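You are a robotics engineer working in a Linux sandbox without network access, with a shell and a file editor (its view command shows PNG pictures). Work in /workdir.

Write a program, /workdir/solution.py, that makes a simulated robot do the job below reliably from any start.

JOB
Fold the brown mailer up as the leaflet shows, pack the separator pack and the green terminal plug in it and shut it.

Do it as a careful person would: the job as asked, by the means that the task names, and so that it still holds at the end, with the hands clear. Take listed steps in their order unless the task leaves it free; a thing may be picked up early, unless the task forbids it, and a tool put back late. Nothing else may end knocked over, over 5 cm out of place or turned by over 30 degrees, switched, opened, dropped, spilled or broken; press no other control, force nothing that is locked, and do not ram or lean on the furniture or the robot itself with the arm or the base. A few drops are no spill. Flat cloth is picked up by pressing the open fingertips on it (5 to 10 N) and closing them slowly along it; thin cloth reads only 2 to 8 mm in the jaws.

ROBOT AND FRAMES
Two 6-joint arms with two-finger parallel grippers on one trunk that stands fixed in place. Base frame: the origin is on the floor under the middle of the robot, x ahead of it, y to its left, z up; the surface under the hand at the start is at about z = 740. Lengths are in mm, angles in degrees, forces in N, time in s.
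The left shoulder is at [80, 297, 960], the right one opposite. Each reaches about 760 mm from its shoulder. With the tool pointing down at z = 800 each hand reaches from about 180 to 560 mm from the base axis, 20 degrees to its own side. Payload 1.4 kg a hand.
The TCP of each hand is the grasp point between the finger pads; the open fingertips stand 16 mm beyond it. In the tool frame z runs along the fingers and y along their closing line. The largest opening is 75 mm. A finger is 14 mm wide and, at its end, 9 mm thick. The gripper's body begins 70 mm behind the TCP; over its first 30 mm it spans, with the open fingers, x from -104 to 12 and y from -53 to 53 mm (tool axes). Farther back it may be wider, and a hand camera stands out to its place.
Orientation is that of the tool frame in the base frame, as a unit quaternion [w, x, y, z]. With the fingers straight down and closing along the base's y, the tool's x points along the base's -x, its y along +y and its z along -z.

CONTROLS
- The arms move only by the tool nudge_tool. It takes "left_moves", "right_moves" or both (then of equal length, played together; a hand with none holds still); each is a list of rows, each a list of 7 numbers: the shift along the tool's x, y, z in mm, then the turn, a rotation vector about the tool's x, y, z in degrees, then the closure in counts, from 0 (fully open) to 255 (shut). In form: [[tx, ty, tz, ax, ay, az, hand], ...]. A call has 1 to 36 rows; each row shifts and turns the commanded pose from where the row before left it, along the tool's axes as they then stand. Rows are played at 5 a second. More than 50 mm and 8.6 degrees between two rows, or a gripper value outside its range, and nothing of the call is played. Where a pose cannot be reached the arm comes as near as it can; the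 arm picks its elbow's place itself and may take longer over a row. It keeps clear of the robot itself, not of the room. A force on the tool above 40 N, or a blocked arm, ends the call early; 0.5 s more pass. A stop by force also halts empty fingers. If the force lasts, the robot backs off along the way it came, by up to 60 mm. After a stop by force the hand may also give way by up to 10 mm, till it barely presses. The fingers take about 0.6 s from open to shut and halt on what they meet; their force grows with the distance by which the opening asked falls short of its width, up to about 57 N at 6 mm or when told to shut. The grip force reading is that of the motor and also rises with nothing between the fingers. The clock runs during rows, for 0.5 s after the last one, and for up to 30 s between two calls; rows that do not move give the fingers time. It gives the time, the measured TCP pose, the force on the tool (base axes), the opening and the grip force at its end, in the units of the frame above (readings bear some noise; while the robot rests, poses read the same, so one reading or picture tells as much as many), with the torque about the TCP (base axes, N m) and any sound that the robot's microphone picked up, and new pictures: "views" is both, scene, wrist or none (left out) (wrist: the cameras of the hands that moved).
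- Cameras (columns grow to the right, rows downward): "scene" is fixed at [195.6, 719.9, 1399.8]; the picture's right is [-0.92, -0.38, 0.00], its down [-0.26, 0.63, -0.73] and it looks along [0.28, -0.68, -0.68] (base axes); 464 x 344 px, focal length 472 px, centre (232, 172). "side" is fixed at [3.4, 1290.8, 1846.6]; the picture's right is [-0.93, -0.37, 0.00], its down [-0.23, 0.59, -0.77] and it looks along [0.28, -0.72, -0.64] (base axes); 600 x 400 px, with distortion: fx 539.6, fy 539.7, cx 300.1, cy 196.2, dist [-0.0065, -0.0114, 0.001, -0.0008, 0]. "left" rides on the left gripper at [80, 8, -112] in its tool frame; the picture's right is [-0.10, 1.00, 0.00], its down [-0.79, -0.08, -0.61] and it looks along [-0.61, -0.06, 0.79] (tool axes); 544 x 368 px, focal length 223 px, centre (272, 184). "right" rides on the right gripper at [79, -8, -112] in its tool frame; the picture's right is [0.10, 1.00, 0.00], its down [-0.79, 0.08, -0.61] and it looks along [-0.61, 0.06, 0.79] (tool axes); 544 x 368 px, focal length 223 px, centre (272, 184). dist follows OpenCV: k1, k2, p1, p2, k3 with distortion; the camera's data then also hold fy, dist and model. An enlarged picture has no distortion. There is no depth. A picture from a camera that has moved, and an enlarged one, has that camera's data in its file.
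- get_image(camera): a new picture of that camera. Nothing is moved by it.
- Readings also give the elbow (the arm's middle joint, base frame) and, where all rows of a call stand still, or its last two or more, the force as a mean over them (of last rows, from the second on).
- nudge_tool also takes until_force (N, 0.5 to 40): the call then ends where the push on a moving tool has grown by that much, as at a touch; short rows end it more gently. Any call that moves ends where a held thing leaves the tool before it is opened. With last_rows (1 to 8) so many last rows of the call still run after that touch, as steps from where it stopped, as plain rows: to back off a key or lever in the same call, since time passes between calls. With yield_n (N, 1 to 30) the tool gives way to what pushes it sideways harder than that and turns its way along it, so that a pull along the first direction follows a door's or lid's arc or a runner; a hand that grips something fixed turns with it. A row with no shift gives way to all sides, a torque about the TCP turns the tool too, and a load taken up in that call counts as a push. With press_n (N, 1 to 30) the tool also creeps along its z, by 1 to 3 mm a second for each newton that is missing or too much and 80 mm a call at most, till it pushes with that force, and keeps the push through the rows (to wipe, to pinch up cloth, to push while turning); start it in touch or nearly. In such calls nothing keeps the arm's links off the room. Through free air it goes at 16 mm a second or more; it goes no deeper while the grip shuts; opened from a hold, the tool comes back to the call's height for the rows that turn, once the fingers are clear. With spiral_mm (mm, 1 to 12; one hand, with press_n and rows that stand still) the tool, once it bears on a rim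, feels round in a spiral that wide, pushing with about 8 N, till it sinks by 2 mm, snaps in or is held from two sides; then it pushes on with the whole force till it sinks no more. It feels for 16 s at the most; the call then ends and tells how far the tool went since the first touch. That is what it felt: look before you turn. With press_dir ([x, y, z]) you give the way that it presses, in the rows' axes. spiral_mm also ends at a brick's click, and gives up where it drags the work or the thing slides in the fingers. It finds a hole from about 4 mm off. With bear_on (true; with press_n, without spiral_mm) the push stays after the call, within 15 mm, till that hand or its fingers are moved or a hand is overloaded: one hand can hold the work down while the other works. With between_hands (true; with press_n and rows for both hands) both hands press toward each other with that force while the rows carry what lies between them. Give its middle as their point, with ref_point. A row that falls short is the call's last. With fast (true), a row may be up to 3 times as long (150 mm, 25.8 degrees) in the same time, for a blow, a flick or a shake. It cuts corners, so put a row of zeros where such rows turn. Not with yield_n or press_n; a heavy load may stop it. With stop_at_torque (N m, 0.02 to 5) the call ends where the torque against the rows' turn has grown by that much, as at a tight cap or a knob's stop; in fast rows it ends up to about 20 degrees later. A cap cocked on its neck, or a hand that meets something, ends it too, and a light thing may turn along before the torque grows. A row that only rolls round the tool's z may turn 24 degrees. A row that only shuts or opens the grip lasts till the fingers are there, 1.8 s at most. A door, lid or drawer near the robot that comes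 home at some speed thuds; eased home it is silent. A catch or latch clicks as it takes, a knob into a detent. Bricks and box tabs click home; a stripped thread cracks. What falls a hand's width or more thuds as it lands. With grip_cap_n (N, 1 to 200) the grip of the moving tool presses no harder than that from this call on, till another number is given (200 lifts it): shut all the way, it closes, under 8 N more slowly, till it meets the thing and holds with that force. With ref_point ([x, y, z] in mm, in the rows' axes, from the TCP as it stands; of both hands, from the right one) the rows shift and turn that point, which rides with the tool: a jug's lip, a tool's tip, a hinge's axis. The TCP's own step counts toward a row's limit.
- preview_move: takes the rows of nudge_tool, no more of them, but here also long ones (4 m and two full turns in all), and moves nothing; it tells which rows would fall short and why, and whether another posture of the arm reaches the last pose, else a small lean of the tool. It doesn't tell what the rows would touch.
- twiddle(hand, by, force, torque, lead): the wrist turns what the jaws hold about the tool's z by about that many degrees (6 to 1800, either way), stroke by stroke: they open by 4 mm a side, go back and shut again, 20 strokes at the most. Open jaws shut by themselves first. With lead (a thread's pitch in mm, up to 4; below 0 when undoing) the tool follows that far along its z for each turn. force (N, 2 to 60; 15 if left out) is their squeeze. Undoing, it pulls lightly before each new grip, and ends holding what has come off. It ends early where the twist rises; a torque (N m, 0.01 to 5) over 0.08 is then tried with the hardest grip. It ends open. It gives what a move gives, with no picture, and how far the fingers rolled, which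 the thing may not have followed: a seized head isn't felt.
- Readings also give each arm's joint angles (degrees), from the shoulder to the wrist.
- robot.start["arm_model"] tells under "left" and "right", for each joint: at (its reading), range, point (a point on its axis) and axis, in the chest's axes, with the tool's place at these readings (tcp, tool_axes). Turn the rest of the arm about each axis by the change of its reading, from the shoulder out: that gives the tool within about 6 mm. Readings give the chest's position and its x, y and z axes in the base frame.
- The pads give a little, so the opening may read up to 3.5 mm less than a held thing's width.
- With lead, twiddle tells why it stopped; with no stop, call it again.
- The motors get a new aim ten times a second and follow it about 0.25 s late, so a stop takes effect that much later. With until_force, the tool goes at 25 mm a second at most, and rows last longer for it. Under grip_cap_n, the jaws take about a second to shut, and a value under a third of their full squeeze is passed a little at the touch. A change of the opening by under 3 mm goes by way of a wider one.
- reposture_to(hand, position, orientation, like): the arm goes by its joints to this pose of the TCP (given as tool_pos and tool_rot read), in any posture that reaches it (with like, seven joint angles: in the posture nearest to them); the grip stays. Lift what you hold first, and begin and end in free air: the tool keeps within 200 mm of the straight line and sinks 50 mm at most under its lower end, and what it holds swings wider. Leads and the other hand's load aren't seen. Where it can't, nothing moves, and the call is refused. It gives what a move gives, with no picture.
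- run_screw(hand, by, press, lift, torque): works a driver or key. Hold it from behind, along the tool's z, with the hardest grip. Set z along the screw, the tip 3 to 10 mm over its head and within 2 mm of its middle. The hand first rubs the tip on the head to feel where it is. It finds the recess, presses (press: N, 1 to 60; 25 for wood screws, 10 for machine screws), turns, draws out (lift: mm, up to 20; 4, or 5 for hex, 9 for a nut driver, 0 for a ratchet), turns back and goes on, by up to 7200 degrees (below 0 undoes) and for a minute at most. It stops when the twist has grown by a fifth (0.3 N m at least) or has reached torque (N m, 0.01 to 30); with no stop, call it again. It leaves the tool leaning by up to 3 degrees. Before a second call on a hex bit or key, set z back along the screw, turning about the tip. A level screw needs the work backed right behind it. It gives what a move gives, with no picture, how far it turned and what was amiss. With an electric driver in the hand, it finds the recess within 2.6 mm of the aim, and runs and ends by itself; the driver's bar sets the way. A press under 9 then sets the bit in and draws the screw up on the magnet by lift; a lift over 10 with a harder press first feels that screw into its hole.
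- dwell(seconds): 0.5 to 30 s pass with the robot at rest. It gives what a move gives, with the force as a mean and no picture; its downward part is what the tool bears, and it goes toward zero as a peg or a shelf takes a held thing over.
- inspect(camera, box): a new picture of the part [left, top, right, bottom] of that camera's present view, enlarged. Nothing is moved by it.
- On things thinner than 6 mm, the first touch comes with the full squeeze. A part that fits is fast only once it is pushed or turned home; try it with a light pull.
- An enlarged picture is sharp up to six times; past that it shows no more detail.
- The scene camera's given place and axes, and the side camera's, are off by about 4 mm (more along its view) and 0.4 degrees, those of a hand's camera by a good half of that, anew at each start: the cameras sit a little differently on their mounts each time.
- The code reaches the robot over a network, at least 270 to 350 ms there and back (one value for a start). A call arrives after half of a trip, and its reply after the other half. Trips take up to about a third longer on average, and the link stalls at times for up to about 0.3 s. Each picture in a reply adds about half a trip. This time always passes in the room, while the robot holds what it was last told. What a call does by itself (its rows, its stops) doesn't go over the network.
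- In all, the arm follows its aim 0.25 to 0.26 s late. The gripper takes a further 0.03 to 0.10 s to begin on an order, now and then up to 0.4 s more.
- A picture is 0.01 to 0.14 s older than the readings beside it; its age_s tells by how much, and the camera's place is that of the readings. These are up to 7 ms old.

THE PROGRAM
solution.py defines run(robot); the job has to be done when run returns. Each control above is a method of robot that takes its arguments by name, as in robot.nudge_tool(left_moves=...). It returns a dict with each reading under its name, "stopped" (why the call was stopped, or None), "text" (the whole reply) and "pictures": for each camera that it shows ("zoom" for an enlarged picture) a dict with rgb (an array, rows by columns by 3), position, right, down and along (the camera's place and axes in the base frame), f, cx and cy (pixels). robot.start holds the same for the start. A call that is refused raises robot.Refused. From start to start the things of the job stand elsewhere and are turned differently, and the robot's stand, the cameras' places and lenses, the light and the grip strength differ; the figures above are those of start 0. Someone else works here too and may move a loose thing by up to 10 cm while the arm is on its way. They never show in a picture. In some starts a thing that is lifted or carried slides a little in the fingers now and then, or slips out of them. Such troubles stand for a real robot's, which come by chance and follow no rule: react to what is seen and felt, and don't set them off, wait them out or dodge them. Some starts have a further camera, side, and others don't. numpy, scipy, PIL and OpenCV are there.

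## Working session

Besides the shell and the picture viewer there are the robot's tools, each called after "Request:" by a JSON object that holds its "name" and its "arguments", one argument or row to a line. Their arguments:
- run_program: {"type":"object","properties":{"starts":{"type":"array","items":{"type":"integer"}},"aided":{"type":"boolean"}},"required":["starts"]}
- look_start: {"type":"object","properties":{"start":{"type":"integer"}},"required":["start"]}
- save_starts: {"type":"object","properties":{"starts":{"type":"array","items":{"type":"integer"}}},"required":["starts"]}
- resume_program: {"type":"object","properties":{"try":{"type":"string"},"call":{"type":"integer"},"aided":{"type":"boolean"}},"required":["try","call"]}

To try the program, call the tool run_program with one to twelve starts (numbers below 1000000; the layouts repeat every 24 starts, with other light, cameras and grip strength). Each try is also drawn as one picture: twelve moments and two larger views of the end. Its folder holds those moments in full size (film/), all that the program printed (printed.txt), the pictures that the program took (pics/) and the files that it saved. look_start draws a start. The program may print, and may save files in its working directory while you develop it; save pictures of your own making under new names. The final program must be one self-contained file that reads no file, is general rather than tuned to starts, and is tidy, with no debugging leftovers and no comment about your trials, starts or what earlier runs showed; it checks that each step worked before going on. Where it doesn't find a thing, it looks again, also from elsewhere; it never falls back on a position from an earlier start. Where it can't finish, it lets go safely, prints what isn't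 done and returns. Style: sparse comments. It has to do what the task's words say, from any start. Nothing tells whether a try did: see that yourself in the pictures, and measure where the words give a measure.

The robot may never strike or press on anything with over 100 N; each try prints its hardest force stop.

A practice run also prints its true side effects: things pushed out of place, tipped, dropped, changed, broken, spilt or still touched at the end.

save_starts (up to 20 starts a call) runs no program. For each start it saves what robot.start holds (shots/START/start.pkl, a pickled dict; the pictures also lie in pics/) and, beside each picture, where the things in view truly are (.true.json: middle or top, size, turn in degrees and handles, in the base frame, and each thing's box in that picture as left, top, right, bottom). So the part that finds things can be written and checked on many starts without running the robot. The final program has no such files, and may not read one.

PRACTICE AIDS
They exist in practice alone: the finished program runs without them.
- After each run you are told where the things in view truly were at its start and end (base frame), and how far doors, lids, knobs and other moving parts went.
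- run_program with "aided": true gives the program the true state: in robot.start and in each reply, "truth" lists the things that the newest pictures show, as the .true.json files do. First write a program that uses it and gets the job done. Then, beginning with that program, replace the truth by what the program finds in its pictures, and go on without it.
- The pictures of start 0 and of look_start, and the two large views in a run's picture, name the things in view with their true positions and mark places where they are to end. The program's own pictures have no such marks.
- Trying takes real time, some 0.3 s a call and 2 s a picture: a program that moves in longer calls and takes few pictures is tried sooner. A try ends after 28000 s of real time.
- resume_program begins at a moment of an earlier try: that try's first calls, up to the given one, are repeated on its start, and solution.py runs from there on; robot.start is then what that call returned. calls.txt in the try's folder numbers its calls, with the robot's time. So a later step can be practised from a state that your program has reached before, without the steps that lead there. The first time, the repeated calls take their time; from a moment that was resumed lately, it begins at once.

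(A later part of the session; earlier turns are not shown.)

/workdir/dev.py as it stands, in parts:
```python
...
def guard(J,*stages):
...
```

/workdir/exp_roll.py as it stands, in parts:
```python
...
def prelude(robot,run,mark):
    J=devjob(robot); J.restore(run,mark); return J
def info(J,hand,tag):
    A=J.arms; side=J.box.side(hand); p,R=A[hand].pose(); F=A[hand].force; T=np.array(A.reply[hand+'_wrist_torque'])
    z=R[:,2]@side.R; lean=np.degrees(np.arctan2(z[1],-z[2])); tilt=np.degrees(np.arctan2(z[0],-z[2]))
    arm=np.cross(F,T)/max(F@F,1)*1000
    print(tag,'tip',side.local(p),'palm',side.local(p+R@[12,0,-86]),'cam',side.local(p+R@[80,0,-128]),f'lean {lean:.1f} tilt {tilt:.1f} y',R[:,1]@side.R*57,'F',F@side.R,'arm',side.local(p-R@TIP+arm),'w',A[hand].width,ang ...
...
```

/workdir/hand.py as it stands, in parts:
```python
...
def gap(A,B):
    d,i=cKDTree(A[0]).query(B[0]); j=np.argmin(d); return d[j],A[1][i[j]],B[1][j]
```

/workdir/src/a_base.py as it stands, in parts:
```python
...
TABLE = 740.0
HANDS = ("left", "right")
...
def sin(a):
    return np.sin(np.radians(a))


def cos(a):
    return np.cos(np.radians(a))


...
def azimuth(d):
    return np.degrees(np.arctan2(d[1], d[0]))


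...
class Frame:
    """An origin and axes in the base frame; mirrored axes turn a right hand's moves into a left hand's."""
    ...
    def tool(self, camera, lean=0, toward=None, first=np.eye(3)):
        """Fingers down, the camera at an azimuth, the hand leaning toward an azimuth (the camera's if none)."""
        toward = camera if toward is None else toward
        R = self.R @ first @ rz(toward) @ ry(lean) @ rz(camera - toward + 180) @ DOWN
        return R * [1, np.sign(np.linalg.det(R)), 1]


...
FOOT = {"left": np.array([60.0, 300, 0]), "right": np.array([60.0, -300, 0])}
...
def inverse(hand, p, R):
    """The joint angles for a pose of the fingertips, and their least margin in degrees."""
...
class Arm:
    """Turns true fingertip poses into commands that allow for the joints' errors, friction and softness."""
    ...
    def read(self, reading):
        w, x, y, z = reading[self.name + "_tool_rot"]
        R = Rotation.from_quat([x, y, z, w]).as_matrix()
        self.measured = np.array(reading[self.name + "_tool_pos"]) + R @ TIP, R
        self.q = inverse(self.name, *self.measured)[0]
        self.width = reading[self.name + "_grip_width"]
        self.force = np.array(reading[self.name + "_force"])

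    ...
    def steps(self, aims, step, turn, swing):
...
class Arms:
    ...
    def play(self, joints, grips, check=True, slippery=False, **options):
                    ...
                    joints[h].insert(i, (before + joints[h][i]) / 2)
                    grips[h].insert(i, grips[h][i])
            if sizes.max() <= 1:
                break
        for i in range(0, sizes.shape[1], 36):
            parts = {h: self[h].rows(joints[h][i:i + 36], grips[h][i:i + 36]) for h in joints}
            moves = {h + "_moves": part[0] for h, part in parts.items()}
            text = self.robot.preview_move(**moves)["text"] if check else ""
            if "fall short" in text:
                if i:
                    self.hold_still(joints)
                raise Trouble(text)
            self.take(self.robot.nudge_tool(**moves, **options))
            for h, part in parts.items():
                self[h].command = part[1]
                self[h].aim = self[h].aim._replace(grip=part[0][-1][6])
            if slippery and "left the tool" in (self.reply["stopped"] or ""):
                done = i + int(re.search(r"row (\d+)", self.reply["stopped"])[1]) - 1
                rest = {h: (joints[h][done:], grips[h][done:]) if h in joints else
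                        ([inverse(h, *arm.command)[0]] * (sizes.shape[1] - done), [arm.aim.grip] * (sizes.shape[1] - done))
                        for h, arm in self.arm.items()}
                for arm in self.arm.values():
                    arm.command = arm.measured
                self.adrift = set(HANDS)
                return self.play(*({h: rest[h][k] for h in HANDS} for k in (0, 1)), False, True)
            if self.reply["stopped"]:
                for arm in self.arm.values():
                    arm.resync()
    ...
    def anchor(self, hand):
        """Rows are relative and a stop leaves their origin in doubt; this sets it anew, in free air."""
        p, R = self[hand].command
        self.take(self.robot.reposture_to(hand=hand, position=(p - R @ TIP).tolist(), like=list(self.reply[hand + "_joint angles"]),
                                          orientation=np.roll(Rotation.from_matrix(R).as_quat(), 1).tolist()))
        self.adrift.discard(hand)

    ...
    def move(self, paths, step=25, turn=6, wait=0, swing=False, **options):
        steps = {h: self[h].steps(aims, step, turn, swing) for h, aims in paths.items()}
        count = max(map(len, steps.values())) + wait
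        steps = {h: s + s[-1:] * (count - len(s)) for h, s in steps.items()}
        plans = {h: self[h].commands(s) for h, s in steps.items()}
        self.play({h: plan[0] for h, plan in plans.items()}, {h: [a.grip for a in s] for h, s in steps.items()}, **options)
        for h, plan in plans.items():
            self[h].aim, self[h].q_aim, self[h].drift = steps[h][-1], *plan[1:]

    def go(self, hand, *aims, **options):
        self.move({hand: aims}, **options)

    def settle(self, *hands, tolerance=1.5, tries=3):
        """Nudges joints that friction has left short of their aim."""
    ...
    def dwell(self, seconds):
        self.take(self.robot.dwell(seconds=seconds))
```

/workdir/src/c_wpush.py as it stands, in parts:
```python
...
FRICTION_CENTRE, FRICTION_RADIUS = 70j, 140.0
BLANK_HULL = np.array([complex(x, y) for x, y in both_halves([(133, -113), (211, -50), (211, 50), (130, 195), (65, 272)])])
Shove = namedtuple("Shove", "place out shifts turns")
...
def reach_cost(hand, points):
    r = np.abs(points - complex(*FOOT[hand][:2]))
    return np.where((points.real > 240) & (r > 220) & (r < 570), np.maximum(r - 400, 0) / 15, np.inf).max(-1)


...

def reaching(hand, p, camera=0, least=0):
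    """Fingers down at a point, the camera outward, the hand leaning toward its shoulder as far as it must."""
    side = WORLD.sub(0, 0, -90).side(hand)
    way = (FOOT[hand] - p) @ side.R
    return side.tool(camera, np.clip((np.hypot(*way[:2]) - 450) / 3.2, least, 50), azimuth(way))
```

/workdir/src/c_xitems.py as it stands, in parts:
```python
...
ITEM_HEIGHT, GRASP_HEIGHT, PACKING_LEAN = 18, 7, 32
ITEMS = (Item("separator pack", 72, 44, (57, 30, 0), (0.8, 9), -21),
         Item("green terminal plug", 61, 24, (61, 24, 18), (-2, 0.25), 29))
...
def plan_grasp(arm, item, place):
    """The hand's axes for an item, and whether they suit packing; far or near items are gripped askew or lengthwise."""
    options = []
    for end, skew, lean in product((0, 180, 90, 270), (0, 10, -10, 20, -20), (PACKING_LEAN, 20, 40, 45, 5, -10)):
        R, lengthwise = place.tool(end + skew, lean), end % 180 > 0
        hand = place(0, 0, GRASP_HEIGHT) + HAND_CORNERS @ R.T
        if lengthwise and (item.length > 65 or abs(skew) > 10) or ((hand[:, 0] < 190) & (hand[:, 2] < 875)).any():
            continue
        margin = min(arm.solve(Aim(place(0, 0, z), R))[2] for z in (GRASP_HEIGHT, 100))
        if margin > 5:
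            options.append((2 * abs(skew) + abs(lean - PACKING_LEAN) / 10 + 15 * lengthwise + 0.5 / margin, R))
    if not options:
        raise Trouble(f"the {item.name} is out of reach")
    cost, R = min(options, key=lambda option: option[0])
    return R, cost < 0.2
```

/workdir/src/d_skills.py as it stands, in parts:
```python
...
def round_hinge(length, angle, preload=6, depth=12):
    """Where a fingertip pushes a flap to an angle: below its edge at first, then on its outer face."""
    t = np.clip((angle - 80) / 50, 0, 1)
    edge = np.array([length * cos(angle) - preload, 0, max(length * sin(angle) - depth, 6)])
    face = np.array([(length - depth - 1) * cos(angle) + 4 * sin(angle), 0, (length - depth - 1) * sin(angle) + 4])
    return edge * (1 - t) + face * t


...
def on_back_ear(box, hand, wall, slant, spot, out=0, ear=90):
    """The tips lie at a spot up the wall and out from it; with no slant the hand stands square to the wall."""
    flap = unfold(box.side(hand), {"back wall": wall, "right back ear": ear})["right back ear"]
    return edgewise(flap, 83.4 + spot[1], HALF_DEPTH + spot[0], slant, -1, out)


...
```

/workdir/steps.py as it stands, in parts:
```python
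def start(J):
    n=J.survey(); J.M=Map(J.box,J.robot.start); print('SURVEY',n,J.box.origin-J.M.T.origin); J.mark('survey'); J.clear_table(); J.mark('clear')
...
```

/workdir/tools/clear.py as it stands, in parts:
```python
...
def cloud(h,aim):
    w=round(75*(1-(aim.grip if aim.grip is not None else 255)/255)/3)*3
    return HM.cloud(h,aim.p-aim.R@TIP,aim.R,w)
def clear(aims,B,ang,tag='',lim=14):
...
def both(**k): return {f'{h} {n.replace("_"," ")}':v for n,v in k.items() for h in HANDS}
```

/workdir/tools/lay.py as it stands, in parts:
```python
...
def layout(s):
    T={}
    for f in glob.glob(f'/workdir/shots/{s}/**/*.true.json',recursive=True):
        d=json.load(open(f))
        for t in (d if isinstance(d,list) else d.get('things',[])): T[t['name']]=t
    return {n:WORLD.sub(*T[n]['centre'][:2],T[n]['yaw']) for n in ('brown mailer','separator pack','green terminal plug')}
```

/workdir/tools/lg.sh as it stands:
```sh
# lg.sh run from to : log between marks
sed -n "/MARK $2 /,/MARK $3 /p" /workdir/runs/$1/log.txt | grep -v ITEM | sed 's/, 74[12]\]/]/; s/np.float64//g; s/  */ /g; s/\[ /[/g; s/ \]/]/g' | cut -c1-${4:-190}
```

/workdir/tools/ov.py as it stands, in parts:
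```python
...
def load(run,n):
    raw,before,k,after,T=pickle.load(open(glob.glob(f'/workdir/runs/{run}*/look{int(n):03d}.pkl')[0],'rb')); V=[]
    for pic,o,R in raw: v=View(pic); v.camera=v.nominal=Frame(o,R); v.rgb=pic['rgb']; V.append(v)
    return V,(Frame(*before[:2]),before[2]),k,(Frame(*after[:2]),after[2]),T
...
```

```bash
cd /workdir; tools/lg.sh 074_start16 tuck xx 230 | head -42; echo; tools/lg.sh 074_start5 tuck xx 230
```

```text
MARK tuck call 763 t 1112.1
L37 lr 686 0.74 err[-2.5 0.7] 0.4 | l=28 tf=54 bw=85 | ([457, -90], -41, 0) fw=84 llw=94 l=28 rlw=95 rwt=86 tf=51
L38 lr 489 0.70 err[-1.7 -1.6] 0.5 | bw=84 l=30 tf=52 | ([454, -93], -43, 0) bw=86 fw=84 llw=94 l=28 rlw=95 rwt=86
L39 r 311 0.81 err[1. -3.] 0.6 | l=52 tf=56 | ([454, -94], -43, 0) bw=86 fw=84 llw=94 l=50 rlw=95 rwt=86 tf=56
 44 61.87876107109404 [-0. -68.5 121.4] [-1.8 0.4 0.9] [1.1 1.2 -3.3] ([454, -94], -43, 0) bw=86 fw=84 llw=94 l=50 rlw=95 rwt=86 tf=56 w 0.0 0.0 el[0.1 0.8 0.1] F[2.4 1. -1.5] er[-0.3 0.9 1.8] F[0.1 0.4 1.3]
L40 r 258 0.78 err[-1.9 -0.1] 1.3 | l=52 tf=90 | ([457, -94], -41, 0) bw=86 fw=84 llw=94 l=49 rlw=95 rwt=86 tf=87
 44 88 [-0. -52.9 94.9] [-1.8 0.5 0.9] [1.1 4.3 -2.9] ([458, -94], -41, 0) bw=86 fw=84 llw=94 l=49 rlw=95 rwt=86 tf=88 w 0.0 0.0 el[0.5 2.1 0.3] F[1.5 1.5 -1.] er[1.6 1.6 0.2] F[-1.1 -4.2 1.5]
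L41 r 228 0.75 err[-2.9 0.7] 2.0 | l=51 tf=105 | ([461, -93], -39, 0) bw=86 fw=84 llw=94 l=49 rlw=95 rwt=86 tf=110
 46 110 [-0. -41.7 87.1] [-1.4 -1.2 0.4] [0.6 4.7 -4.8] ([461, -93], -39, 0) bw=86 fw=84 llw=94 l=49 rlw=95 rwt=86 tf=110 w 0.0 0.0 el[0.5 3.5 0.3] F[-2.1 1.4 -1.2] er[2.4 2.3 1.7] F[0.1 -4. 2.8]
L42 r 62 0.47 err[-1.8 2.6] 4.3 | l=70 tf=108 | ([461, -92, 746], -39, 6) bw=86 fw=84 llw=94 l=71 rlw=95 tf=103
 62 109 [0. -41.9 52.9] [-0.1 -5. -0.9] [1.4 5.6 -6.9] ([462, -92, 746], -39, 6) bw=86 fw=84 llw=94 l=71 rlw=95 tf=103 w 0.0 0.0 el[0.3 6.9 -0.4] F[1.8 6.3 1.1] er[-0.5 -0.3 0.1] F[-0.2 -5.8 6.1]
L43 r 86 0.84 err[-2.1 2.7] 0.4 | l=79 tf=90 | ([461, -91], -40, 0) bw=85 fw=84 llw=94 l=78 rlw=95 tf=92
 72 101 [-0. -55.7 38.6] [1.3 -6.7 -1.8] [1. 7. -5.5] ([462, -91], -40, 0) bw=85 fw=84 llw=94 l=78 rlw=95 tf=92 w 0.0 0.0 el[0.1 3. 0.2] F[0.2 7.1 1.8] er[-1.9 -7.6 -5.] F[-0.9 -6.9 3.9]
L44 lr 729 0.80 err[-0.9 1.4] 0.8 | l=50 tf=67 bw=84 | ([461, -92], -40, 0) fw=84 llw=94 l=48 rlw=95 rwt=86 tf=66
L45 lr 533 0.78 err[-1.4 -0.1] 0.3 | bw=86 l=47 tf=69 | ([458, -95], -40, 0) bw=85 fw=84 llw=94 l=48 rlw=95 rwt=86 tf=66
L46 r 245 0.72 err[-1.9 0.4] 0.4 | l=50 tf=75 | ([458, -95], -40, 0) bw=85 fw=84 llw=94 l=50 rlw=95 rwt=86 tf=73
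 44.96822268422983 78.90229865921984 [0. -63.4 106.5] [-0.6 0.2 1.3] [0. 0. 0.] ([458, -95], -40, 0) bw=85 fw=84 llw=94 l=50 rlw=95 rwt=86 tf=73 w 0.0 0.0 el[-0.8 0.3 -1.5] F[0.7 -0.4 -2.2] er[0. -0.7 0.3] F[0.9 -0.9 2.9]
L47 r 237 0.71 err[-2.1 0.7] 1.3 | l=50 tf=87 | ([459, -95], -40, 0) bw=85 fw=84 llw=94 l=51 rlw=95 rwt=86 tf=84
 44.96822268422983 88 [0. -57.1 96.8] [-0.7 0.2 1.5] [0.3 2.1 -1.2] ([459, -95], -40, 0) bw=85 fw=84 llw=94 l=51 rlw=95 rwt=86 tf=84 w 0.0 0.0 el[-0.3 0.5 -0.8] F[-1.4 0.3 -2.5] er[-0.3 -1.2 -0.6] F[-0.9 -3.3 0.6]
L48 r 209 0.71 err[-2.3 0.9] 1.1 | l=52 tf=104 | ([460, -94], -40, 0) bw=85 fw=84 llw=94 l=52 rlw=95 rwt=86 tf=103
 46.96822268422983 110 [0. -45. 83.9] [-0.7 0.2 1.5] [0.3 3.3 -2.2] ([460, -94], -40, 0) bw=85 fw=84 llw=94 l=52 rlw=95 rwt=86 tf=103 w 0.0 0.0 el[0.3 1.8 -0.2] F[-1. 1.2 -2.6] er[0.5 -0.6 0.7] F[-1.6 -5.7 1.5]
L49 r 137 0.84 err[-1.7 1.] 0.1 | l=68 tf=100 | ([463, -90], -40, 0) bw=85 fw=84 llw=94 l=69 rlw=95 rwt=86 tf=98
 62 109 [-0. -50.9 55.4] [-0.6 -2.2 1.5] [0.9 5.2 -7.2] ([463, -90], -40, 0) bw=85 fw=84 llw=94 l=69 rlw=95 rwt=86 tf=98 w 0.0 0.0 el[0.7 5.1 -0.2] F[3. 3.4 -2.4] er[-0.7 -0.4 -0.4] F[-0.5 -2.2 2.9]
L50 r 96 0.82 err[-2.4 2.5] 0.4 | l=80 tf=99 | ([463, -90], -41, 0) bw=85 fw=84 llw=94 l=81 rlw=95 rwt=86 tf=91
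 72 101 [-0. -48.4 33.3] [-0.1 -4.3 1.1] [0.7 6.6 -6.] ([463, -90], -41, 0) bw=85 fw=84 llw=94 l=81 rlw=95 rwt=86 tf=91 w 0.0 0.0 el[0.4 4.7 -0.] F[0.1 4.2 -1.9] er[-1. -5.8 -3.6] F[0.8 -4.7 4.2]
L51 lr 686 0.75 err[-1.2 0.5] 1.1 | l=52 tf=67 bw=83 | ([462, -91], -41, 0) fw=84 llw=94 l=50 rlw=95 rwt=86 tf=66
L52 lr 491 0.74 err[-1.5 -0.7] -0.5 | bw=85 l=49 tf=69 | ([459, -95], -40, 0) bw=85 fw=84 llw=94 l=50 rlw=95 rwt=86 tf=66
L53 r 242 0.72 err[-1.8 0.5] -0.1 | l=52 tf=76 | ([458, -95], -40, 0) bw=85 fw=84 llw=94 l=53 rlw=95 rwt=86 tf=74
 46.31227701342635 78.96443064177099 [0. -64.1 101.6] [-0.6 0.1 0.9] [0.3 1.1 -1.2] ([458, -95], -40, 0) bw=85 fw=84 llw=94 l=53 rlw=95 rwt=86 tf=74 w 0.0 0.2 el[-0.3 0.3 -1.3] F[-1.6 0.1 -2.2] er[-0. -0.7 0.4] F[0.4 0.5 3.]
L54 r 254 0.79 err[-2.1 0.6] 0.5 | l=52 tf=87 | ([459, -95], -40, 0) bw=85 fw=84 llw=94 lwt=86 l=53 rlw=95 rwt=86 tf=84
 46.31227701342635 88 [0. -57.4 93.9] [-0.6 0.1 0.9] [0.3 2.4 -1.3] ([459, -95], -40, 0) bw=85 fw=84 llw=94 lwt=86 l=53 rlw=95 rwt=86 tf=84 w 0.0 0.2 el[-0.1 0.4 -0.7] F[-1.1 0.7 -2.5] er[-0.2 -1.1 -1.] F[-1.4 -4.2 0.5]
L55 r 202 0.69 err[-2.5 1.4] 1.5 | l=53 tf=109 | ([459, -95], -40, 0) bw=85 fw=84 llw=94 lwt=86 l=53 rlw=95 rwt=86 tf=107
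 48.31227701342635 110 [-0. -40.5 80.5] [-0.6 0.1 0.9] [1.1 6.1 -6.5] ([459, -94], -40, 0) bw=85 fw=84 llw=94 lwt=86 l=53 rlw=95 rwt=86 tf=107 w 0.0 0.2 el[-0.6 0.5 -0.2] F[-0.5 0.6 -2.3] er[0.3 1. 0.5] F[-1.3 -4.3 1.9]
L56 r 141 0.85 err[-1.2 0.4] 0.1 | l=68 tf=99 | ([463, -90], -40, 0) bw=84 fw=84 llw=94 lwt=86 l=68 rlw=95 rwt=86 tf=97
 62 109 [0. -51.6 56.6] [1.3 -2.8 -0.3] [1.2 5.2 -7.3] ([463, -90], -40, 0) bw=84 fw=84 llw=94 lwt=86 l=69 rlw=95 rwt=86 tf=97 w 0.0 0.2 el[-0.5 4.6 -0.3] F[-0. 4.5 -1.4] er[0.8 0.3 0.2] F[-1. -3.5 3.5]
L57 r 92 0.81 err[-2.2 2.3] 0.2 | l=81 tf=98 | ([464, -91], -41, 0) bw=84 fw=84 llw=94 lwt=86 l=82 rlw=95 rwt=86 tf=90
 72 101 [-0. -48.4 32.] [2. -4.7 -0.7] [0.9 6.7 -6.] ([464, -91], -41, 0) bw=84 fw=84 llw=94 lwt=86 l=82 rlw=95 rwt=86 tf=90 w 0.0 0.2 el[1.4 3.5 -0.2] F[2.3 6. -0.8] er[-1.1 -6.8 -4.4] F[0.1 -4.9 3.3]
L58 lr 472 0.75 err[-0.8 0.9] 0.6 | l=72 tf=87 bw=83 | ([461, -93], -41, 0) fw=84 llw=94 lwt=86 l=70 rlw=95 rwt=86 tf=91
L59 lr 263 0.68 err[-1.5 -2.9] 0.7 | bw=84 l=70 tf=88 | ([458, -97], -41, 0) bw=84 llw=94 lwt=86 l=50 rlw=95 rwt=86 tf=66
L60 r 73 0.82 err[-2.3 1.5] 0.2 | l=84 tf=93 | ([458, -97], -42, 0) bw=84 fw=84 llw=94 lwt=86 l=51 rlw=95 tf=96
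 65.53635642969411 97.51375611517962 [-0. -51. 29.3] [1.2 -0.3 0.2] [-0.5 2.8 -1.8] ([458, -97], -42, 0) bw=84 fw=84 llw=94 lwt=86 l=50 rlw=95 tf=96 w 0.0 0.0 el[-1.6 0.4 -1.3] F[-2.2 1.1 -2.1] er[0.2 0. 0.3] F[0.9 -2.3 1.6]
L61 r 111 0.79 err[-1.9 0.8] -0.2 | l=81 tf=87 | ([458, -98], -42, 0) bw=84 fw=84 llw=94 lwt=86 l=47 riw=94 rlw=95 rwt=86 tf=77

MARK tuck call 787 t 1143.1
L36 lr 551 0.69 err[-2.9 -1.3] -0.2 | l=30 tf=55 bw=84 | ([460, -92], -41, 0) fw=85 llw=93 l=28 rlw=99 tf=53
L37 lr 380 0.71 err[-3.4 -3.9] -0.7 | bw=83 l=32 tf=55 | ([458, -94], -41, 0) bw=87 llw=93 l=28 rlw=99
L38 r 268 0.73 err[-0.3 -4.6] 0.1 | l=53 tf=62 | ([458, -94], -41, 0) bw=87 fw=85 llw=93 l=48 rlw=99 tf=60
 44 64.85891537326873 [-0. -66.2 116.3] [0.2 -0.1 0.6] [0.5 -0.8 -0.3] ([457, -95], -41, 0) bw=87 fw=85 llw=93 l=48 rlw=99 tf=60 w 0.0 0.1 el[-1.4 -0.5 -1.5] F[6.5 1.6 -1.9] er[-0.4 1.3 0.7] F[2.3 4.6 -0.7]
L39 r 210 0.70 err[-3.8 -1.1] 0.1 | l=53 tf=86 | ([461, -95], -40, 0) bw=87 fw=85 llw=93 l=49 rlw=99 tf=87
 44 88 [0. -54.8 96.4] [0.5 0.2 1.] [0.1 1.5 0.5] ([461, -95], -40, 0) bw=87 fw=85 llw=93 l=48 rlw=99 tf=87 w 0.0 0.1 el[0.5 1.6 -0.6] F[3.9 2.4 -1.3] er[1.4 0.2 -0.6] F[-1.5 -5.3 1.4]
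L40 r 216 0.75 err[-3.8 -1.6] -0.6 | l=52 tf=104 | ([464, -93], -38, 0) bw=87 fw=85 llw=93 l=48 rlw=99 tf=114
 46 110 [-0. -41.4 86.8] [0.2 -1.2 1.4] [0.6 5.5 -6.1] ([464, -93], -38, 0) bw=87 fw=85 llw=93 l=48 rlw=99 tf=114 w 0.0 0.1 el[0.5 3.8 -0.4] F[3.3 3.8 -2.5] er[1.5 1.3 3.5] F[-0.8 -5.8 4.8]
L41 r 103 0.79 err[-3.2 -0.9] -1.4 | l=71 tf=101 | ([466, -89], -40, 0) bw=87 fw=85 llw=93 l=68 rlw=99 tf=109
 62 109 [-0. -47.5 52.9] [0.7 -4. 1.2] [1.1 6.8 -5.7] ([466, -89], -40, 0) bw=87 fw=85 llw=93 l=68 rlw=99 tf=109 w 0.0 0.1 el[0.4 5.9 -0.1] F[2.8 5.9 -2.6] er[-2.4 -4.9 -3.4] F[-0.2 -5.8 4.8]
L42 r 52 0.76 err[-3.7 -1.] 0.1 | l=87 tf=86 | ([466, -89], -40, 0) bw=87 fw=85 llw=93 l=78 rlw=99 tf=99
 72 101 [-0. -55.4 25.] [1. -6.5 0.8] [0.6 7.6 -4.8] ([466, -89], -40, 0) bw=87 fw=85 llw=93 l=78 rlw=99 tf=99 w 0.0 0.1 el[0.9 4.9 -0.3] F[-3.7 6.3 -1.8] er[0.4 -4.1 -2.8] F[-1.9 -8.3 3.7]
L43 lr 512 0.79 err[-1.8 0.5] 0.5 | l=83 tf=78 bw=85 | ([460, -96], -39, 0) fw=85 llw=93 l=81 rlw=99 tf=93
L44 lr 498 0.87 err[-1.4 0.5] 0.8 | l=93 tf=66 bw=85 | ([461, -95], -39, 0) fw=85 llw=93 l=96 tf=83
MARK shut call 886 t 1268.4
END call 886 t 1268.4 ([461, -95], -39, 0) fw=85 llw=93 l=96 tf=83
```

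```bash
cd /workdir; cat runs/074_start2/log.txt | sed 's/, 74[12]\]/]/; s/np.float64//g; s/  */ /g; s/\[ /[/g; s/ \]/]/g' | cut -c1-200; for s in 0 11 13 16 5; do grep MARK runs/074_start$s/log.txt | awk '{printf "%s:%d ",$2,$6} END {print ""}'; done
```

```text
 ITEM 1 separ [369. 322. 749. -143.] 0
 ITEM 1 green [483. -297. 749. 92.] 0
SURVEY {'left': 9, 'right': 9} [8.9 -0.4 0.]
MARK survey call 36 t 40.1
 separator pack (array([-1.8, -0.3, 0.]), (-0.22982405322621266)) ([412, -16], 70, 0) w 75.2 74.8
 separator pack (array([-0.4, -2.5, 0.]), (-0.8492104775708527)) ([412, -16], 70, 0) w 75.2 74.8
 gripped 42.8 [-0.2 -0. 6.1] ([412, -16], 70, 0) w 42.8 74.8
 ITEM 57 separ [379. 396. 766. -176.] 0
 ITEM 58 separ [377. 393. 764. -178.] 0
 ITEM 60 separ [379. 394. 767. -179.] 0
 ITEM 63 separ [378. 394. 749. -179.] 0
 green terminal plug (array([-1.7, -0.1, 0.]), (-3.570131296239525)) ([412, -16], 70, 0) w 75.0 74.8
 green terminal plug (array([-0.9, -0.1, 0.]), (0.1007969948413847)) ([412, -16], 70, 0) w 75.0 74.8
 gripped 30.1 [-0.7 1.3 6.8] ([412, -16], 70, 0) w 75.0 30.1
 ITEM 87 green [377. -393. 768. 177.] 1
 ITEM 93 green [375. -390. 749. 179.] 1
MARK clear call 100 t 124.0
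F 598 1.00 err[-0.3 -0.2] -0.0 pred [0.3 0.2] 0 at [421. -16.8] 70
F 228 0.99 err[0.8 2.1] 0.4 pred [-1.2 -2.2] -0 at [419.2 -14.9] 70
 r (-138-60j) (-160+106j) [-154.2 106.4 1.8] [3.3 -4.8 1.] ([338, 17], 40, 0) w 75.0 0.0
F 232 1.00 err[0.1 0.6] 0.1 pred [-17. -3.3] 0 at [345.6 17.1] 39
F 202 0.99 err[0.6 0.5] 0.2 pred [-0.4 0.1] -0 at [346. 17.3] 39
 l (138+60j) (99-103j) [129.4 -10.5 1.4] [5.2 7.2 10.6] ([339, -18], 24, 0) w 0.1 0.0
F 223 1.00 err[0.7 0.6] 0.2 pred [-6.9 -42.3] -14 at [347.4 -28.7] 19
F 185 1.00 err[-0.3 -0.] 0.1 pred [1. 0.6] 0 at [346.6 -29.6] 19
 l (138+60j) (121-58j) [131.4 19. 2.4] [1.1 6.3 13.1] ([330, -50], 11, 0) w 0.1 0.0
F 204 0.99 err[2. 1.1] -0.3 pred [-8.9 -35.8] -14 at [339.7 -55.1] 9
F 157 1.00 err[1.5 3.] -0.9 pred [0.5 -1.9] 1 at [339. -53.3] 8
 r (138+60j) (99-103j) [101.9 -98. 0.8] [4.8 6. 2.2] ([287, -126], -26, 0) w 0.1 0.0
F 197 0.99 err[-0.4 1.2] 0.5 pred [8.7 -2.3] 1 at [294.3 -127.3] -27
F 186 1.00 err[1.4 1.9] 0.6 pred [-1.9 -0.6] -0 at [296.2 -127.6] -27
 l (-80+220j) (88+217j) [11.5 228.8 0.3] [-2.3 -1.2 10.1] ([293, -149], -46, 0) w 0.1 0.0
F 217 0.99 err[0.3 3.1] 0.2 pred [13. 10.7] -14 at [304.6 -149.6] -47
F 206 0.99 err[1.7 1.] 0.3 pred [-1.4 2.1] -0 at [304. -152.1] -47
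 STOP 179 stopped in row 3 (left hand): the force on the tool passed its limit at 40 N (the readings are from after the stop); the
TROUBLE stopped in row 3 (left hand): the force on the tool passed its limit at 40 N (the readings are from after the stop); the commanded pose is now the measured one ['slide:4', 'slide:195'] call 17
survey:39 clear:119 slid:186 pried:395 ears:455 tipped:509 front:592 fear:611 back:654 
survey:41 
survey:37 clear:78 slid:132 pried:305 ears:364 tipped:416 front:498 fear:517 back:559 
survey:40 clear:125 slid:205 pried:452 ears:514 tipped:570 front:654 fear:673 back:715 locked:758 lfear:782 box:819 ready:840 packed:939 wing:998 wings:1041 tuck:1112 
survey:38 clear:118 slid:263 pried:491 ears:552 tipped:606 front:689 fear:709 back:750 locked:788 lfear:813 box:858 ready:878 packed:971 wing:1030 wings:1072 tuck:1143 shut:1268 
```

```bash
cd /workdir; tools/lg.sh 074_start0 back xx 420; grep -h "^ *[lr] (" runs/074_start{0,5,13,16}/log.txt | sed 's/, 74[12]\]/]/; s/  */ /g' | cut -c1-120; cat tools/lay.py | head -30; cat runs/074_start11/log.txt | cut -c1-250
```

```text
MARK back call 443 t 654.7
 up ([425, -7], -96, 0) bw=87 riw=41 rwt=10 w 1.0 54.2 el[2.6 -1. -1.1] F[0.9 -0.4 12.3] er[0.6 -0.5 1.] F[3.2 -2.8 1.7]
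 over ([425, -6], -96, 0) bw=87 riw=128 rwt=11 w 1.0 39.6 el[2.2 -0.9 -1.] F[0.8 -1.2 12.8] er[0.1 -2.9 -2.9] F[3.1 -2.1 3.]
TROUBLE right hand would fall short: row 3 (row 3: the arm would meet the other arm; short by 4.0 mm and 3.0 degrees; another posture of the arm reaches the last pose) ['roll:24', 'roll_side:360'] call 456 t 674.4 ([425, -6], -96, 0) bw=87 riw=128 rwt=10
 l (-138+60j) (17-5j) [16.9 -2.9 0.7] [-0.6 3.2 0.3] ([373, -9], -74, 0) w 0.0 74.7
 r (138+60j) (106-55j) [105.7 -51.9 -1. ] [ 0.1 4.2 -0.4] ([317, 23], -100, 0) w 0.0 0.4
 l (-138-60j) (-101-74j) [-107.6 -74.3 1.9] [-5.8 -0.3 5.1] ([314, 2], -96, 0) w 0.0 0.4
 l (80+220j) (136+62j) [135.8 63.7 -1.4] [-2.5 6.4 2.4] ([297, -115], 3, 0) w 0.0 75.3
 r (138+60j) (136+0j) [138.3 4. 1.7] [4. 7.1 1.4] ([285, -140], -9, 0) w 0.0 0.0
 l (-80+220j) (88+217j) [ 86.8 218.5 -0.9] [-7.6 2.8 2.6] ([311, -172], -42, 0) w 0.0 0.0
 r (50-119j) (-1-51j) [ -2.9 -60.8 1.3] [ 0.3 -6.3 4. ] ([340, -117], -45, 0) w 0.0 0.0
 r (138-60j) (-30-53j) [-28.7 -53.6 1.6] [ 3.9 -2.7 4.7] ([297, 20], -70, 0) w 0.0 0.0
 l (-80+220j) (-20+223j) [-51.4 220. -0.2] [-4. 4.2 7.1] ([291, 13], -76, 0) w 0.0 0.0
 l (-136+177j) (-85+209j) [-84.4 208.9 -0.6] [-0.2 0.6 0.5] ([295, -5], -89, 0) w 0.0 0.0
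 l (-138+60j) (-104+39j) [-103.2 40.8 2.4] [-0.3 5.2 0.1] ([302, 106], -86, 0) w 0.2 75.1
 l (-138+60j) (-22+90j) [-31.1 83.9 1.3] [-7.4 -4.3 5.5] ([317, 1], -86, 0) w 0.2 75.1
 l (-136+177j) (-102+199j) [-121.4 188.3 1.9] [-1.2 4.2 5.2] ([317, -2], -88, 0) w 0.2 75.1
 r (138+60j) (99-103j) [ 99.3 -99. 2.2] [0.3 6. 2. ] ([291, -89], -63, 0) w 74.9 0.0
 r (138-60j) (-30-53j) [-28.4 -53.6 -2. ] [ 2.5 -2.8 1.5] ([290, 51], -88, 0) w 74.9 0.0
 l (-138+60j) (-100+71j) [-102.1 70.8 -0.2] [-4. -2.8 2.8] ([299, 26], -88, 0) w 0.0 0.0
 l (-138+60j) (-115+67j) [-115.7 65.7 -0.2] [-4.8 -2.8 3.5] ([303, 13], -89, 0) w 0.0 0.0
import json,glob
def layout(s):
    T={}
    for f in glob.glob(f'/workdir/shots/{s}/**/*.true.json',recursive=True):
        d=json.load(open(f))
        for t in (d if isinstance(d,list) else d.get('things',[])): T[t['name']]=t
    return {n:WORLD.sub(*T[n]['centre'][:2],T[n]['yaw']) for n in ('brown mailer','separator pack','green terminal plug')}
   ITEM 1 separ [687. 191. 749. 114.] 0
   ITEM 1 green [ 574. -177.  749.  101.] 0
SURVEY {'left': 9, 'right': 9} [  2.1 -16.4   0. ]
MARK survey call 36 t 41.1
   separator pack (array([-5.7, -5.4,  0. ]), np.float64(-11.256543955912532)) ([427, -28, 741], -70, 0)  w 74.9 75.0
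TROUBLE the separator pack is out of reach ['start:2', 'clear_table:120', 'pick:67', 'plan_grasp:61'] call 41 t 56.7 ([427, -28, 741], -70, 0) 
```

```bash
cd /workdir; cp -r src src_074; python3 - <<'E'
import re
def sub(f,a,b,n=1):
    s=open(f).read(); assert s.count(a)>=1,(f,a); open(f,'w').write(s.replace(a,b) if n==0 else s.replace(a,b,n))
A='src/a_base.py'
sub(A,'''            if "fall short" in text:
                if i:''','''            if "fall short" in text and max(map(float, re.findall(r"short by ([\\d.]+) mm", text)), default=np.inf) > 12:
                if i:''')
sub(A,'''                self[h].aim = self[h].aim._replace(grip=part[0][-1][6])
''','''                self[h].aim = self[h].aim._replace(grip=part[0][-1][6])
                if f"{h} hand would fall short" in text:
                    self[h].command = self[h].measured
                    self.adrift.add(h)
''')
sub(A,'''            self[h].aim, self[h].q_aim, self[h].drift = steps[h][-1], *plan[1:]
''','''            self[h].aim, self[h].q_aim, self[h].drift = steps[h][-1], *plan[1:]
            if swing and h in self.adrift:
                self.anchor(h)
''')
W='src/c_wpush.py'
sub(W,'''    r = np.abs(points - complex(*FOOT[hand][:2]))
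    return np.where((points.real > 240) & (r > 220) & (r < 570), np.maximum(r - 400, 0) / 15, np.inf).max(-1)
''','''    """Far strokes cost more, most of all outward ones, in which the fingertip digs into the table."""
    r = np.abs(points - complex(*FOOT[hand][:2]))
    cost = np.maximum(r - 400, 0) / 15 + np.maximum(280 - points.real, 0) / 4
    outward = np.maximum(r[..., -1] - r.min(-1), 0) * np.clip((r[..., -1] - 380) / 60, 0.1, 1) / 2
    return np.where((points.real > 240) & (r > 220) & (r < 570), cost, np.inf).max(-1) + outward
''')
sub(W,'''def reaching(hand, p, camera=0, least=0):''','''def reaching(hand, p, least=0):''')
sub(W,'''side.tool(camera, np.clip''','''side.tool(0, np.clip''')
sub(W,'''[(133, -113), (211, -50), (211, 50), (130, 195), (65, 272)]''','''[(45, -113), (133, -113), (211, -50), (211, 50), (170, 122), (130, 195), (65, 272)]''')
I='src/c_xitems.py'
sub(I,'''(0, 10, -10, 20, -20), (PACKING_LEAN, 20, 40, 45, 5, -10))''','''(0, 10, -10, 20, -20, 30, -30, 37, -37), (PACKING_LEAN, 20, 40, 47, 54, 5, -10))''')
E
cat > /tmp/t.py <<'E'
import os; os.chdir('/workdir')
exec(open('dev.py').read()); exec(open('tools/lay.py').read())
st=pickle.load(open('shots/0/start.pkl','rb')); arms={h:Arm(h,st) for h in HANDS}
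for s in range(24):
    L=layout(s); out=[]
    for it in ITEMS:
        P=L[it.name]; h='left' if P.origin[1]>0 else 'right'; d=P.origin[:2]-FOOT[h][:2]; r=np.hypot(*d); k=None
        for extra in range(0,130,10):
            Q=Frame(P.origin+np.r_[d/r*extra,0],P.R)
            try: plan_grasp(arms[h],it,Q); k=extra
            except Trouble: break
        out.append(f'{it.name[:3]} {P.origin[:2]} r{r:.0f} spare {k}')
    print(s,L['brown mailer'].origin[:2],round(azimuth(L['brown mailer'].R[:,0])),*out)
for least in (0,-15):
  m=[(inverse('left',p,reaching('left',p,least))[1],p[:2]) for r in range(220,571,25) for a in range(-90,50,10) for z in (0,110) for p in [FOOT['left']+[r*cos(a),r*sin(a),TABLE+z]] if p[0]>240]
  print(least,sorted(m,key=lambda x:x[0])[:4])
E
python3 /tmp/t.py
```

```text
0 [403. 155.] -104 sep [547. 253.] r489 spare 120 gre [ 335. -138.] r319 spare 120
1 [434. -81.] -86 sep [439. 273.] r380 spare 120 gre [ 620. -382.] r566 spare 120
2 [412. -16.] 70 sep [369. 322.] r310 spare 120 gre [ 483. -297.] r423 spare 120
3 [353. -88.] -74 sep [385. 239.] r331 spare 120 gre [ 540. -348.] r482 spare 120
4 [442.  -9.] -110 sep [488. 365.] r433 spare 120 gre [ 474. -227.] r420 spare 120
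5 [318. -19.] 23 sep [451. 201.] r403 spare 120 gre [ 334. -290.] r274 spare 120
6 [440. -86.] -84 sep [561. 171.] r517 spare 120 gre [ 341. -320.] r282 spare 120
7 [469.  -5.] 144 sep [357. 368.] r305 spare 120 gre [ 442. -306.] r382 spare 120
8 [408. -68.] -111 sep [403. 297.] r343 spare 120 gre [ 478. -288.] r418 spare 120
9 [478.  61.] 149 sep [482. 275.] r423 spare 120 gre [ 466. -331.] r407 spare 120
10 [431. 133.] -126 sep [579. 369.] r524 spare 120 gre [ 475. -260.] r417 spare 120
11 [427. -28.] -70 sep [687. 191.] r636 spare 60 gre [ 574. -177.] r529 spare 120
12 [404. -66.] -88 sep [494. 114.] r472 spare 120 gre [ 329. -353.] r274 spare 120
13 [311. 144.] -92 sep [467. 443.] r431 spare 120 gre [ 278. -158.] r260 spare 120
14 [349. 155.] -113 sep [586. 332.] r527 spare 120 gre [ 217. -340.] r162 spare 120
15 [376.  51.] -115 sep [512. 228.] r458 spare 120 gre [ 455. -203.] r407 spare 120
16 [391. -41.] -38 sep [679. 243.] r622 spare 80 gre [ 613. -309.] r553 spare 120
17 [427.  86.] -104 sep [342. 308.] r282 spare 120 gre [ 618. -188.] r569 spare 120
18 [347.  98.] -65 sep [449. 315.] r389 spare 120 gre [ 551. -166.] r509 spare 120
19 [278.  -4.] -104 sep [525. 357.] r468 spare 120 gre [ 595. -185.] r547 spare 120
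20 [335.  25.] -115 sep [410. 242.] r355 spare 120 gre [ 443. -221.] r391 spare 120
21 [473. -40.] -157 sep [456. 230.] r402 spare 120 gre [ 451. -345.] r394 spare 120
22 [365. -53.] -98 sep [488. 231.] r434 spare 120 gre [ 605. -225.] r550 spare 120
23 [370.  41.] -117 sep [644. 263.] r585 spare 120 gre [ 621. -227.] r566 spare 120
0 [(np.float64(-8.495022335129221), array([496.6, 666.4])), (np.float64(-8.495022335129221), array([496.6, 666.4])), (np.float64(-8.105628778478419), array([477.5, 650.3])), (np.float64(-8.105628778478419), array([477.5, 650.3]))]
-15 [(np.float64(-8.495022335129221), array([496.6, 666.4])), (np.float64(-8.495022335129221), array([496.6, 666.4])), (np.float64(-8.105628778478419), array([477.5, 650.3])), (np.float64(-8.105628778478419), array([477.5, 650.3]))]
```

```bash
cd /workdir; cat > /tmp/t.py <<'E'
import os; os.chdir('/workdir')
exec(open('tools/clear.py').read())
B=WORK_SPOT
def finger(hand,x, z, width, tilt, lean=45,v=None):
    side=B.side(hand)
    return Aim(side(x, lean - 17 if v is None else v, z) + side.R @ ry(tilt)[:, 0] * width / 2, side.tool(270, lean, first=ry(tilt)), gap(width))
P=[(44,48,44,14,50),(48,33,40,0,57),(59.5,30,30,-4,57),(72.5,27,20,-9,57),(81,11,13,-9,57,45)]
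def g(a,b):
    r=HM.gap(cloud('left',a),cloud('right',b)); return f'{r[0]:.0f}{r[1][:2]}{r[2][:2]}'
for ear in (88,80,73):
    L=on_back_ear(B,'left',88,48,(22,24),ear=ear)._replace(grip=SHUT)
    print('ear',ear,[g(L,finger('right',*p)) for p in P])
for lean,v,z in ((45,20,30),(45,0,30),(30,10,30),(20,0,32),(10,-10,32)):
    s=B.side('right'); Rr=Aim(s(83.3,v,z),s.tool(270,lean),gap(6))
    print('clamp',lean,v,[g(finger('left',*p),Rr) for p in P]); 
    clear({'right':Rr},B,{**both(outer_wall=90,wall_top=90,inner_wall=90,front_ear=90,back_ear=90),'front wall':88,'back wall':88})
E
python3 /tmp/t.py
```

```text
ear 88 ['55bof2', '47bobo', '44bobo', '40bobo', '44bobo']
ear 80 ['66bof2', '50bobo', '47bobo', '44bobo', '49bobo']
ear 73 ['75bof2', '52bobo', '49bobo', '45bobo', '51bobo']
clamp 45 20 ['52f2bo', '38j5j5', '35j5j5', '33j5j5', '42bobo']
 r m51 q[37, 31, 124, -14, 115, 28] rfe:3f1- rbe:3f0- row:1f1- rwt:1f1+ riw:1f0+
clamp 45 0 ['55f2bo', '32j5j5', '29j5j5', '26j5j5', '39j5j5']
 r m47 q[39, 29, 128, -15, 116, 30] fw:8f1+ rfe:3f0- rbe:3f0- row:1f1- rwt:1f1+ riw:1f0+
clamp 30 10 ['53f2bo', '45bobo', '42bobo', '38bobo', '42bobo']
 r m64 q[34, 33, 111, 10, 106, 30] l:2body tf:6body rfe:3f0- rbe:3f0- row:1f1- rwt:1f1+ riw:1f0+ rlw:2body
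clamp 20 0 ['55f2bo', '45bobo', '42bobo', '38bobo', '42bobo']
 r m63 q[32, 37, 102, 25, 101, 31] l:0f2+ tf:0body rfe:3f0- rbe:3f0- row:1f1- rwt:1f1+ riw:1f0+ rlw:0f2-
clamp 10 -10 ['56f2bo', '45bobo', '43bobo', '39bobo', '42bobo']
 r m50 q[31, 42, 92, 38, 95, 30] l:0body tf:0lug rfe:3f0- rbe:4f0- row:1f1- rwt:1f1+ riw:1f0+ rlw:0f2-
```

```bash
cd /workdir; cat > solution.py <<'E'
exec(open('/workdir/exp_roll.py').read())
def test(J):
    hand='right'; arms=J.arms; self=J; side=J.box.side(hand)
    arms.dwell(1); info(J,'left','before'); arms.anchor('right'); arms.dwell(1); info(J,'left','after')
    def finger(x, z, width, tilt, lean=45,v=None):
        return Aim(side(x, lean - 17 if v is None else v, z) + side.R @ ry(tilt)[:, 0] * width / 2, side.tool(270, lean, first=ry(tilt)), gap(width))
    def pushing(outer, inner, width, tilt, depth):
        x, _, z = round_hinge(58.2, outer + inner, 6, depth)
        return finger(HALF_WIDTH + 65 * cos(outer) + x, max(65 * sin(outer) + z, 7), width, tilt)
    arms.go(hand, finger(225, 80, 0, 35), swing=True)
    arms.go(hand, finger(225, 18, 0, 35), finger(225, 7, 0, 35), wait=1)
    arms.go(hand, *[pushing(*a) for a in ((0, 22, 0, 35, 20), (0, 40, 0, 35, 20), (10, 40, 0, 35, 20), (22, 40, 0, 35, 20), (35, 40, 0, 30, 20),
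                                           (50, 40, 0, 25, 20), (65, 42, 10, 25, 20), (80, 45, 35, 25, 20), (90, 50, 54, 25, 18))], step=10)
    arms.go(hand, pushing(90, 65, 54, 25, 16), pushing(90, 90, 52, 22, 14), finger(44, 48, 44, 14, 50), finger(47, 37, 41, 6, 55),
            finger(48, 33, 40, 3, 57), step=10, wait=1, slippery=True)
    arms.settle(hand, tries=2)
    arms.go(hand, finger(59.5, 30, 30, 0, 57), finger(72.5, 27, 18, -3, 57), finger(80, 24, 10, -4, 57,44), step=8, wait=3, slippery=True)
    info(self,hand,'narrow')
    arms.heard=''
    for attempt in range(5):
        low = finger(80, 11, 10, -4, 57,45)
        for f in (8,15,20,24):
            arms.go(hand,low._replace(force=-f * UP, at=low.R @ [0, 0, -88]),step=4,wait=3,slippery=True); info(J,hand,f'{attempt} {f}')
            if 'click' in arms.heard: info(J,'left','end'); return
        arms.go(hand, finger(80, 19, 10, -4, 57,45)._replace(force=NONE),wait=1, slippery=True); info(J,hand,'up')
def run(robot):
    J=prelude(robot,'074_start13','back'); guard(J,test)
E
```

```text
(no output)
```

Request:
{"name": "resume_program", "arguments": {
  "try": "074_start13",
  "call": 376,
  "aided": true
}}

```text
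start 13: the program ran to its end; ended at 584 s after 20 calls; force stops 0; side effects: spares box left back ear is still touched; spares box right side is still touched; spares box right roll is still touched; spares box right inner is still touched; picture: runs/079_start13/film.png
truly, at the start (base frame, mm): brown mailer middle [311.0, 144.0, 741.0], turned -92.0 degrees; separator pack middle [467.0, 443.0, 749.0], turned -107.0 degrees; brown mailer inside top [315.0, 144.0, 742.0], turned -92.0 degrees; green terminal plug middle [278.0, -158.0, 749.0], turned 115.0 degrees; brown mailer right wall top middle [306.0, -4.0, 741.0], turned to 0.0 degrees (shut 90.0, open 0.0); brown mailer right inner wall middle [305.0, -36.0, 741.0], turned to 0.0 degrees (shut 90.0, open 0.0); brown mailer right outer wall middle [307.0, 28.0, 741.0], turned to -0.0 degrees (shut 90.0, open 0.0); brown mailer right front ear middle [225.0, 40.0, 741.0], turned to -0.0 degrees (shut 90.0, open 0.0); brown mailer left inner wall middle [317.0, 324.0, 741.0], turned to 0.0 degrees (shut 90.0, open 0.0); brown mailer left wall top middle [316.0, 293.0, 741.0], turned to 0.0 degrees (shut 90.0, open 0.0); brown mailer right back ear middle [389.0, 35.0, 741.0], turned to 0.0 degrees (shut 90.0, open 0.0); brown mailer left outer wall middle [315.0, 260.0, 741.0], turned to -0.0 degrees (shut 90.0, open 0.0); brown mailer left front ear middle [233.0, 254.0, 741.0], turned to -0.0 degrees (shut 90.0, open 0.0); brown mailer front wall middle [228.0, 147.0, 741.0], turned to 0.0 degrees (shut 90.0, open 0.0); brown mailer left back ear middle [396.0, 248.0, 741.0], turned to 0.0 degrees (shut 90.0, open 0.0); brown mailer back wall middle [394.0, 142.0, 741.0], turned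 to -0.0 degrees (shut 90.0, open 0.0)
truly, at the end (base frame, mm): brown mailer middle [433.0, -1.0, 741.0], turned -95.0 degrees; separator pack middle [467.0, 443.0, 749.0], turned -107.0 degrees; brown mailer inside top [437.0, -2.0, 742.0], turned -95.0 degrees; green terminal plug middle [383.0, -405.0, 749.0], turned -4.0 degrees; brown mailer left back ear middle [473.0, 78.0, 771.0], turned to 92.9 degrees (shut 90.0, open 0.0); brown mailer right back ear middle [458.0, -87.0, 771.0], turned to 89.8 degrees (shut 90.0, open 0.0); brown mailer right outer wall middle [426.0, -87.0, 771.0], turned to 90.3 degrees (shut 90.0, open 0.0); brown mailer right inner wall middle [426.0, -82.0, 772.0], turned to 92.5 degrees (shut 90.0, open 0.0); brown mailer right wall top middle [426.0, -84.0, 801.0], turned to 88.0 degrees (shut 90.0, open 0.0); brown mailer left outer wall middle [444.0, 114.0, 741.0], turned to 0.1 degrees (shut 90.0, open 0.0); brown mailer right front ear middle [395.0, -82.0, 770.0], turned to 89.8 degrees (shut 90.0, open 0.0); brown mailer left wall top middle [447.0, 146.0, 741.0], turned to 0.7 degrees (shut 90.0, open 0.0); brown mailer left front ear middle [388.0, 110.0, 769.0], turned to -1.1 degrees (shut 90.0, open 0.0); brown mailer back wall middle [489.0, -7.0, 771.0], turned to 85.1 degrees (shut 90.0, open 0.0); brown mailer left lid wing middle [507.0, 92.0, 854.0], turned to 0.3 degrees (shut 90.0, open 0.0); brown mailer right lid wing middle [488.0, -107.0, 854.0], turned to 0.9 degrees (shut 90.0, open 0.0)
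truly, parts that move: brown mailer right wall top turns from 90 (shut) to 0 (open) degrees: 0 at the start, 0 to 88 on the way, 88 at the end; brown mailer right inner wall turns from 90 (shut) to 0 (open) degrees: 0 at the start, 0 to 128.7 on the way, 92.5 at the end; brown mailer right outer wall turns from 90 (shut) to 0 (open) degrees: -0 at the start, -0 to 90.4 on the way, 90.3 at the end; brown mailer right front ear turns from 90 (shut) to 0 (open) degrees: -0 at the start, -0 to 90 on the way, 89.8 at the end; brown mailer left inner wall turns from 90 (shut) to 0 (open) degrees: 0 at the start, 0 to 21.6 on the way, 21.6 at the end; brown mailer left wall top turns from 90 (shut) to 0 (open) degrees: 0 at the start, 0 to 0.8 on the way, 0.7 at the end; brown mailer right back ear turns from 90 (shut) to 0 (open) degrees: 0 at the start, 0 to 90 on the way, 89.8 at the end; brown mailer left outer wall turns from 90 (shut) to 0 (open) degrees: -0 at the start, -0 to 0.1 on the way, 0.1 at the end
END
```

```bash
cd /workdir; cat runs/079_start13/log.txt | sed 's/  */ /g; s/ y \[[^]]*\]//; s/palm.*lean/lean/'
```

```text
 ITEM 377 separ [ 467. 443. 749. -107.] 0
 ITEM 377 green [ 383. -405. 749. -4.] 0
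before tip [77.4 31.4 20.2] lean 38.8 tilt 1.7 F [-0.8 0.9 11.6] arm [70.4 31.5 31.5] w 1.1 ([429, -5, 741], -96, 0) bw=84 fw=88 liw=22 l=-2 riw=17
after tip [77.4 31.4 20.1] lean 38.8 tilt 1.7 F [-0.5 -0.3 12.6] arm [73. 30.1 32.6] w 1.1 ([429, -5, 741], -96, 0) bw=84 fw=88 liw=22 l=-2 riw=17
 STOP 391 stopped in row 5 (right hand): the held thing left the tool; the commanded pose is now the measured one
narrow tip [84.2 42.2 26.2] lean 57.2 tilt 3.2 F [ 2.9 -2.8 3.9] arm [51.2 6.1 42.9] w 9.0 ([433, -1, 741], -95, 0) bw=85 riw=126 rwt=52
0 8 tip [84.1 41.1 15.8] lean 56.9 tilt 3.2 F [ 2. -4. 13.8] arm [ 83. -18.4 11.4] w 9.0 ([433, -1, 741], -95, 0) bw=85 riw=122 rwt=58
 SOUND 396 heard: click, click
0 15 tip [84.4 40.3 12.3] lean 56.7 tilt 3.2 F [-0. -2.7 16.6] arm [ 89.7 -38. 10.5] w 9.2 ([433, -1, 741], -95, 0) bw=85
end tip [79.4 32.4 19.5] lean 39.2 tilt 2.0 F [ 0.4 1.1 11.8] arm [69.8 32.4 31.3] w 1.1 ([433, -1, 741], -95, 0) bw=85
END call 396 t 583.8 ([433, -1, 741], -95, 0) bw=85
```

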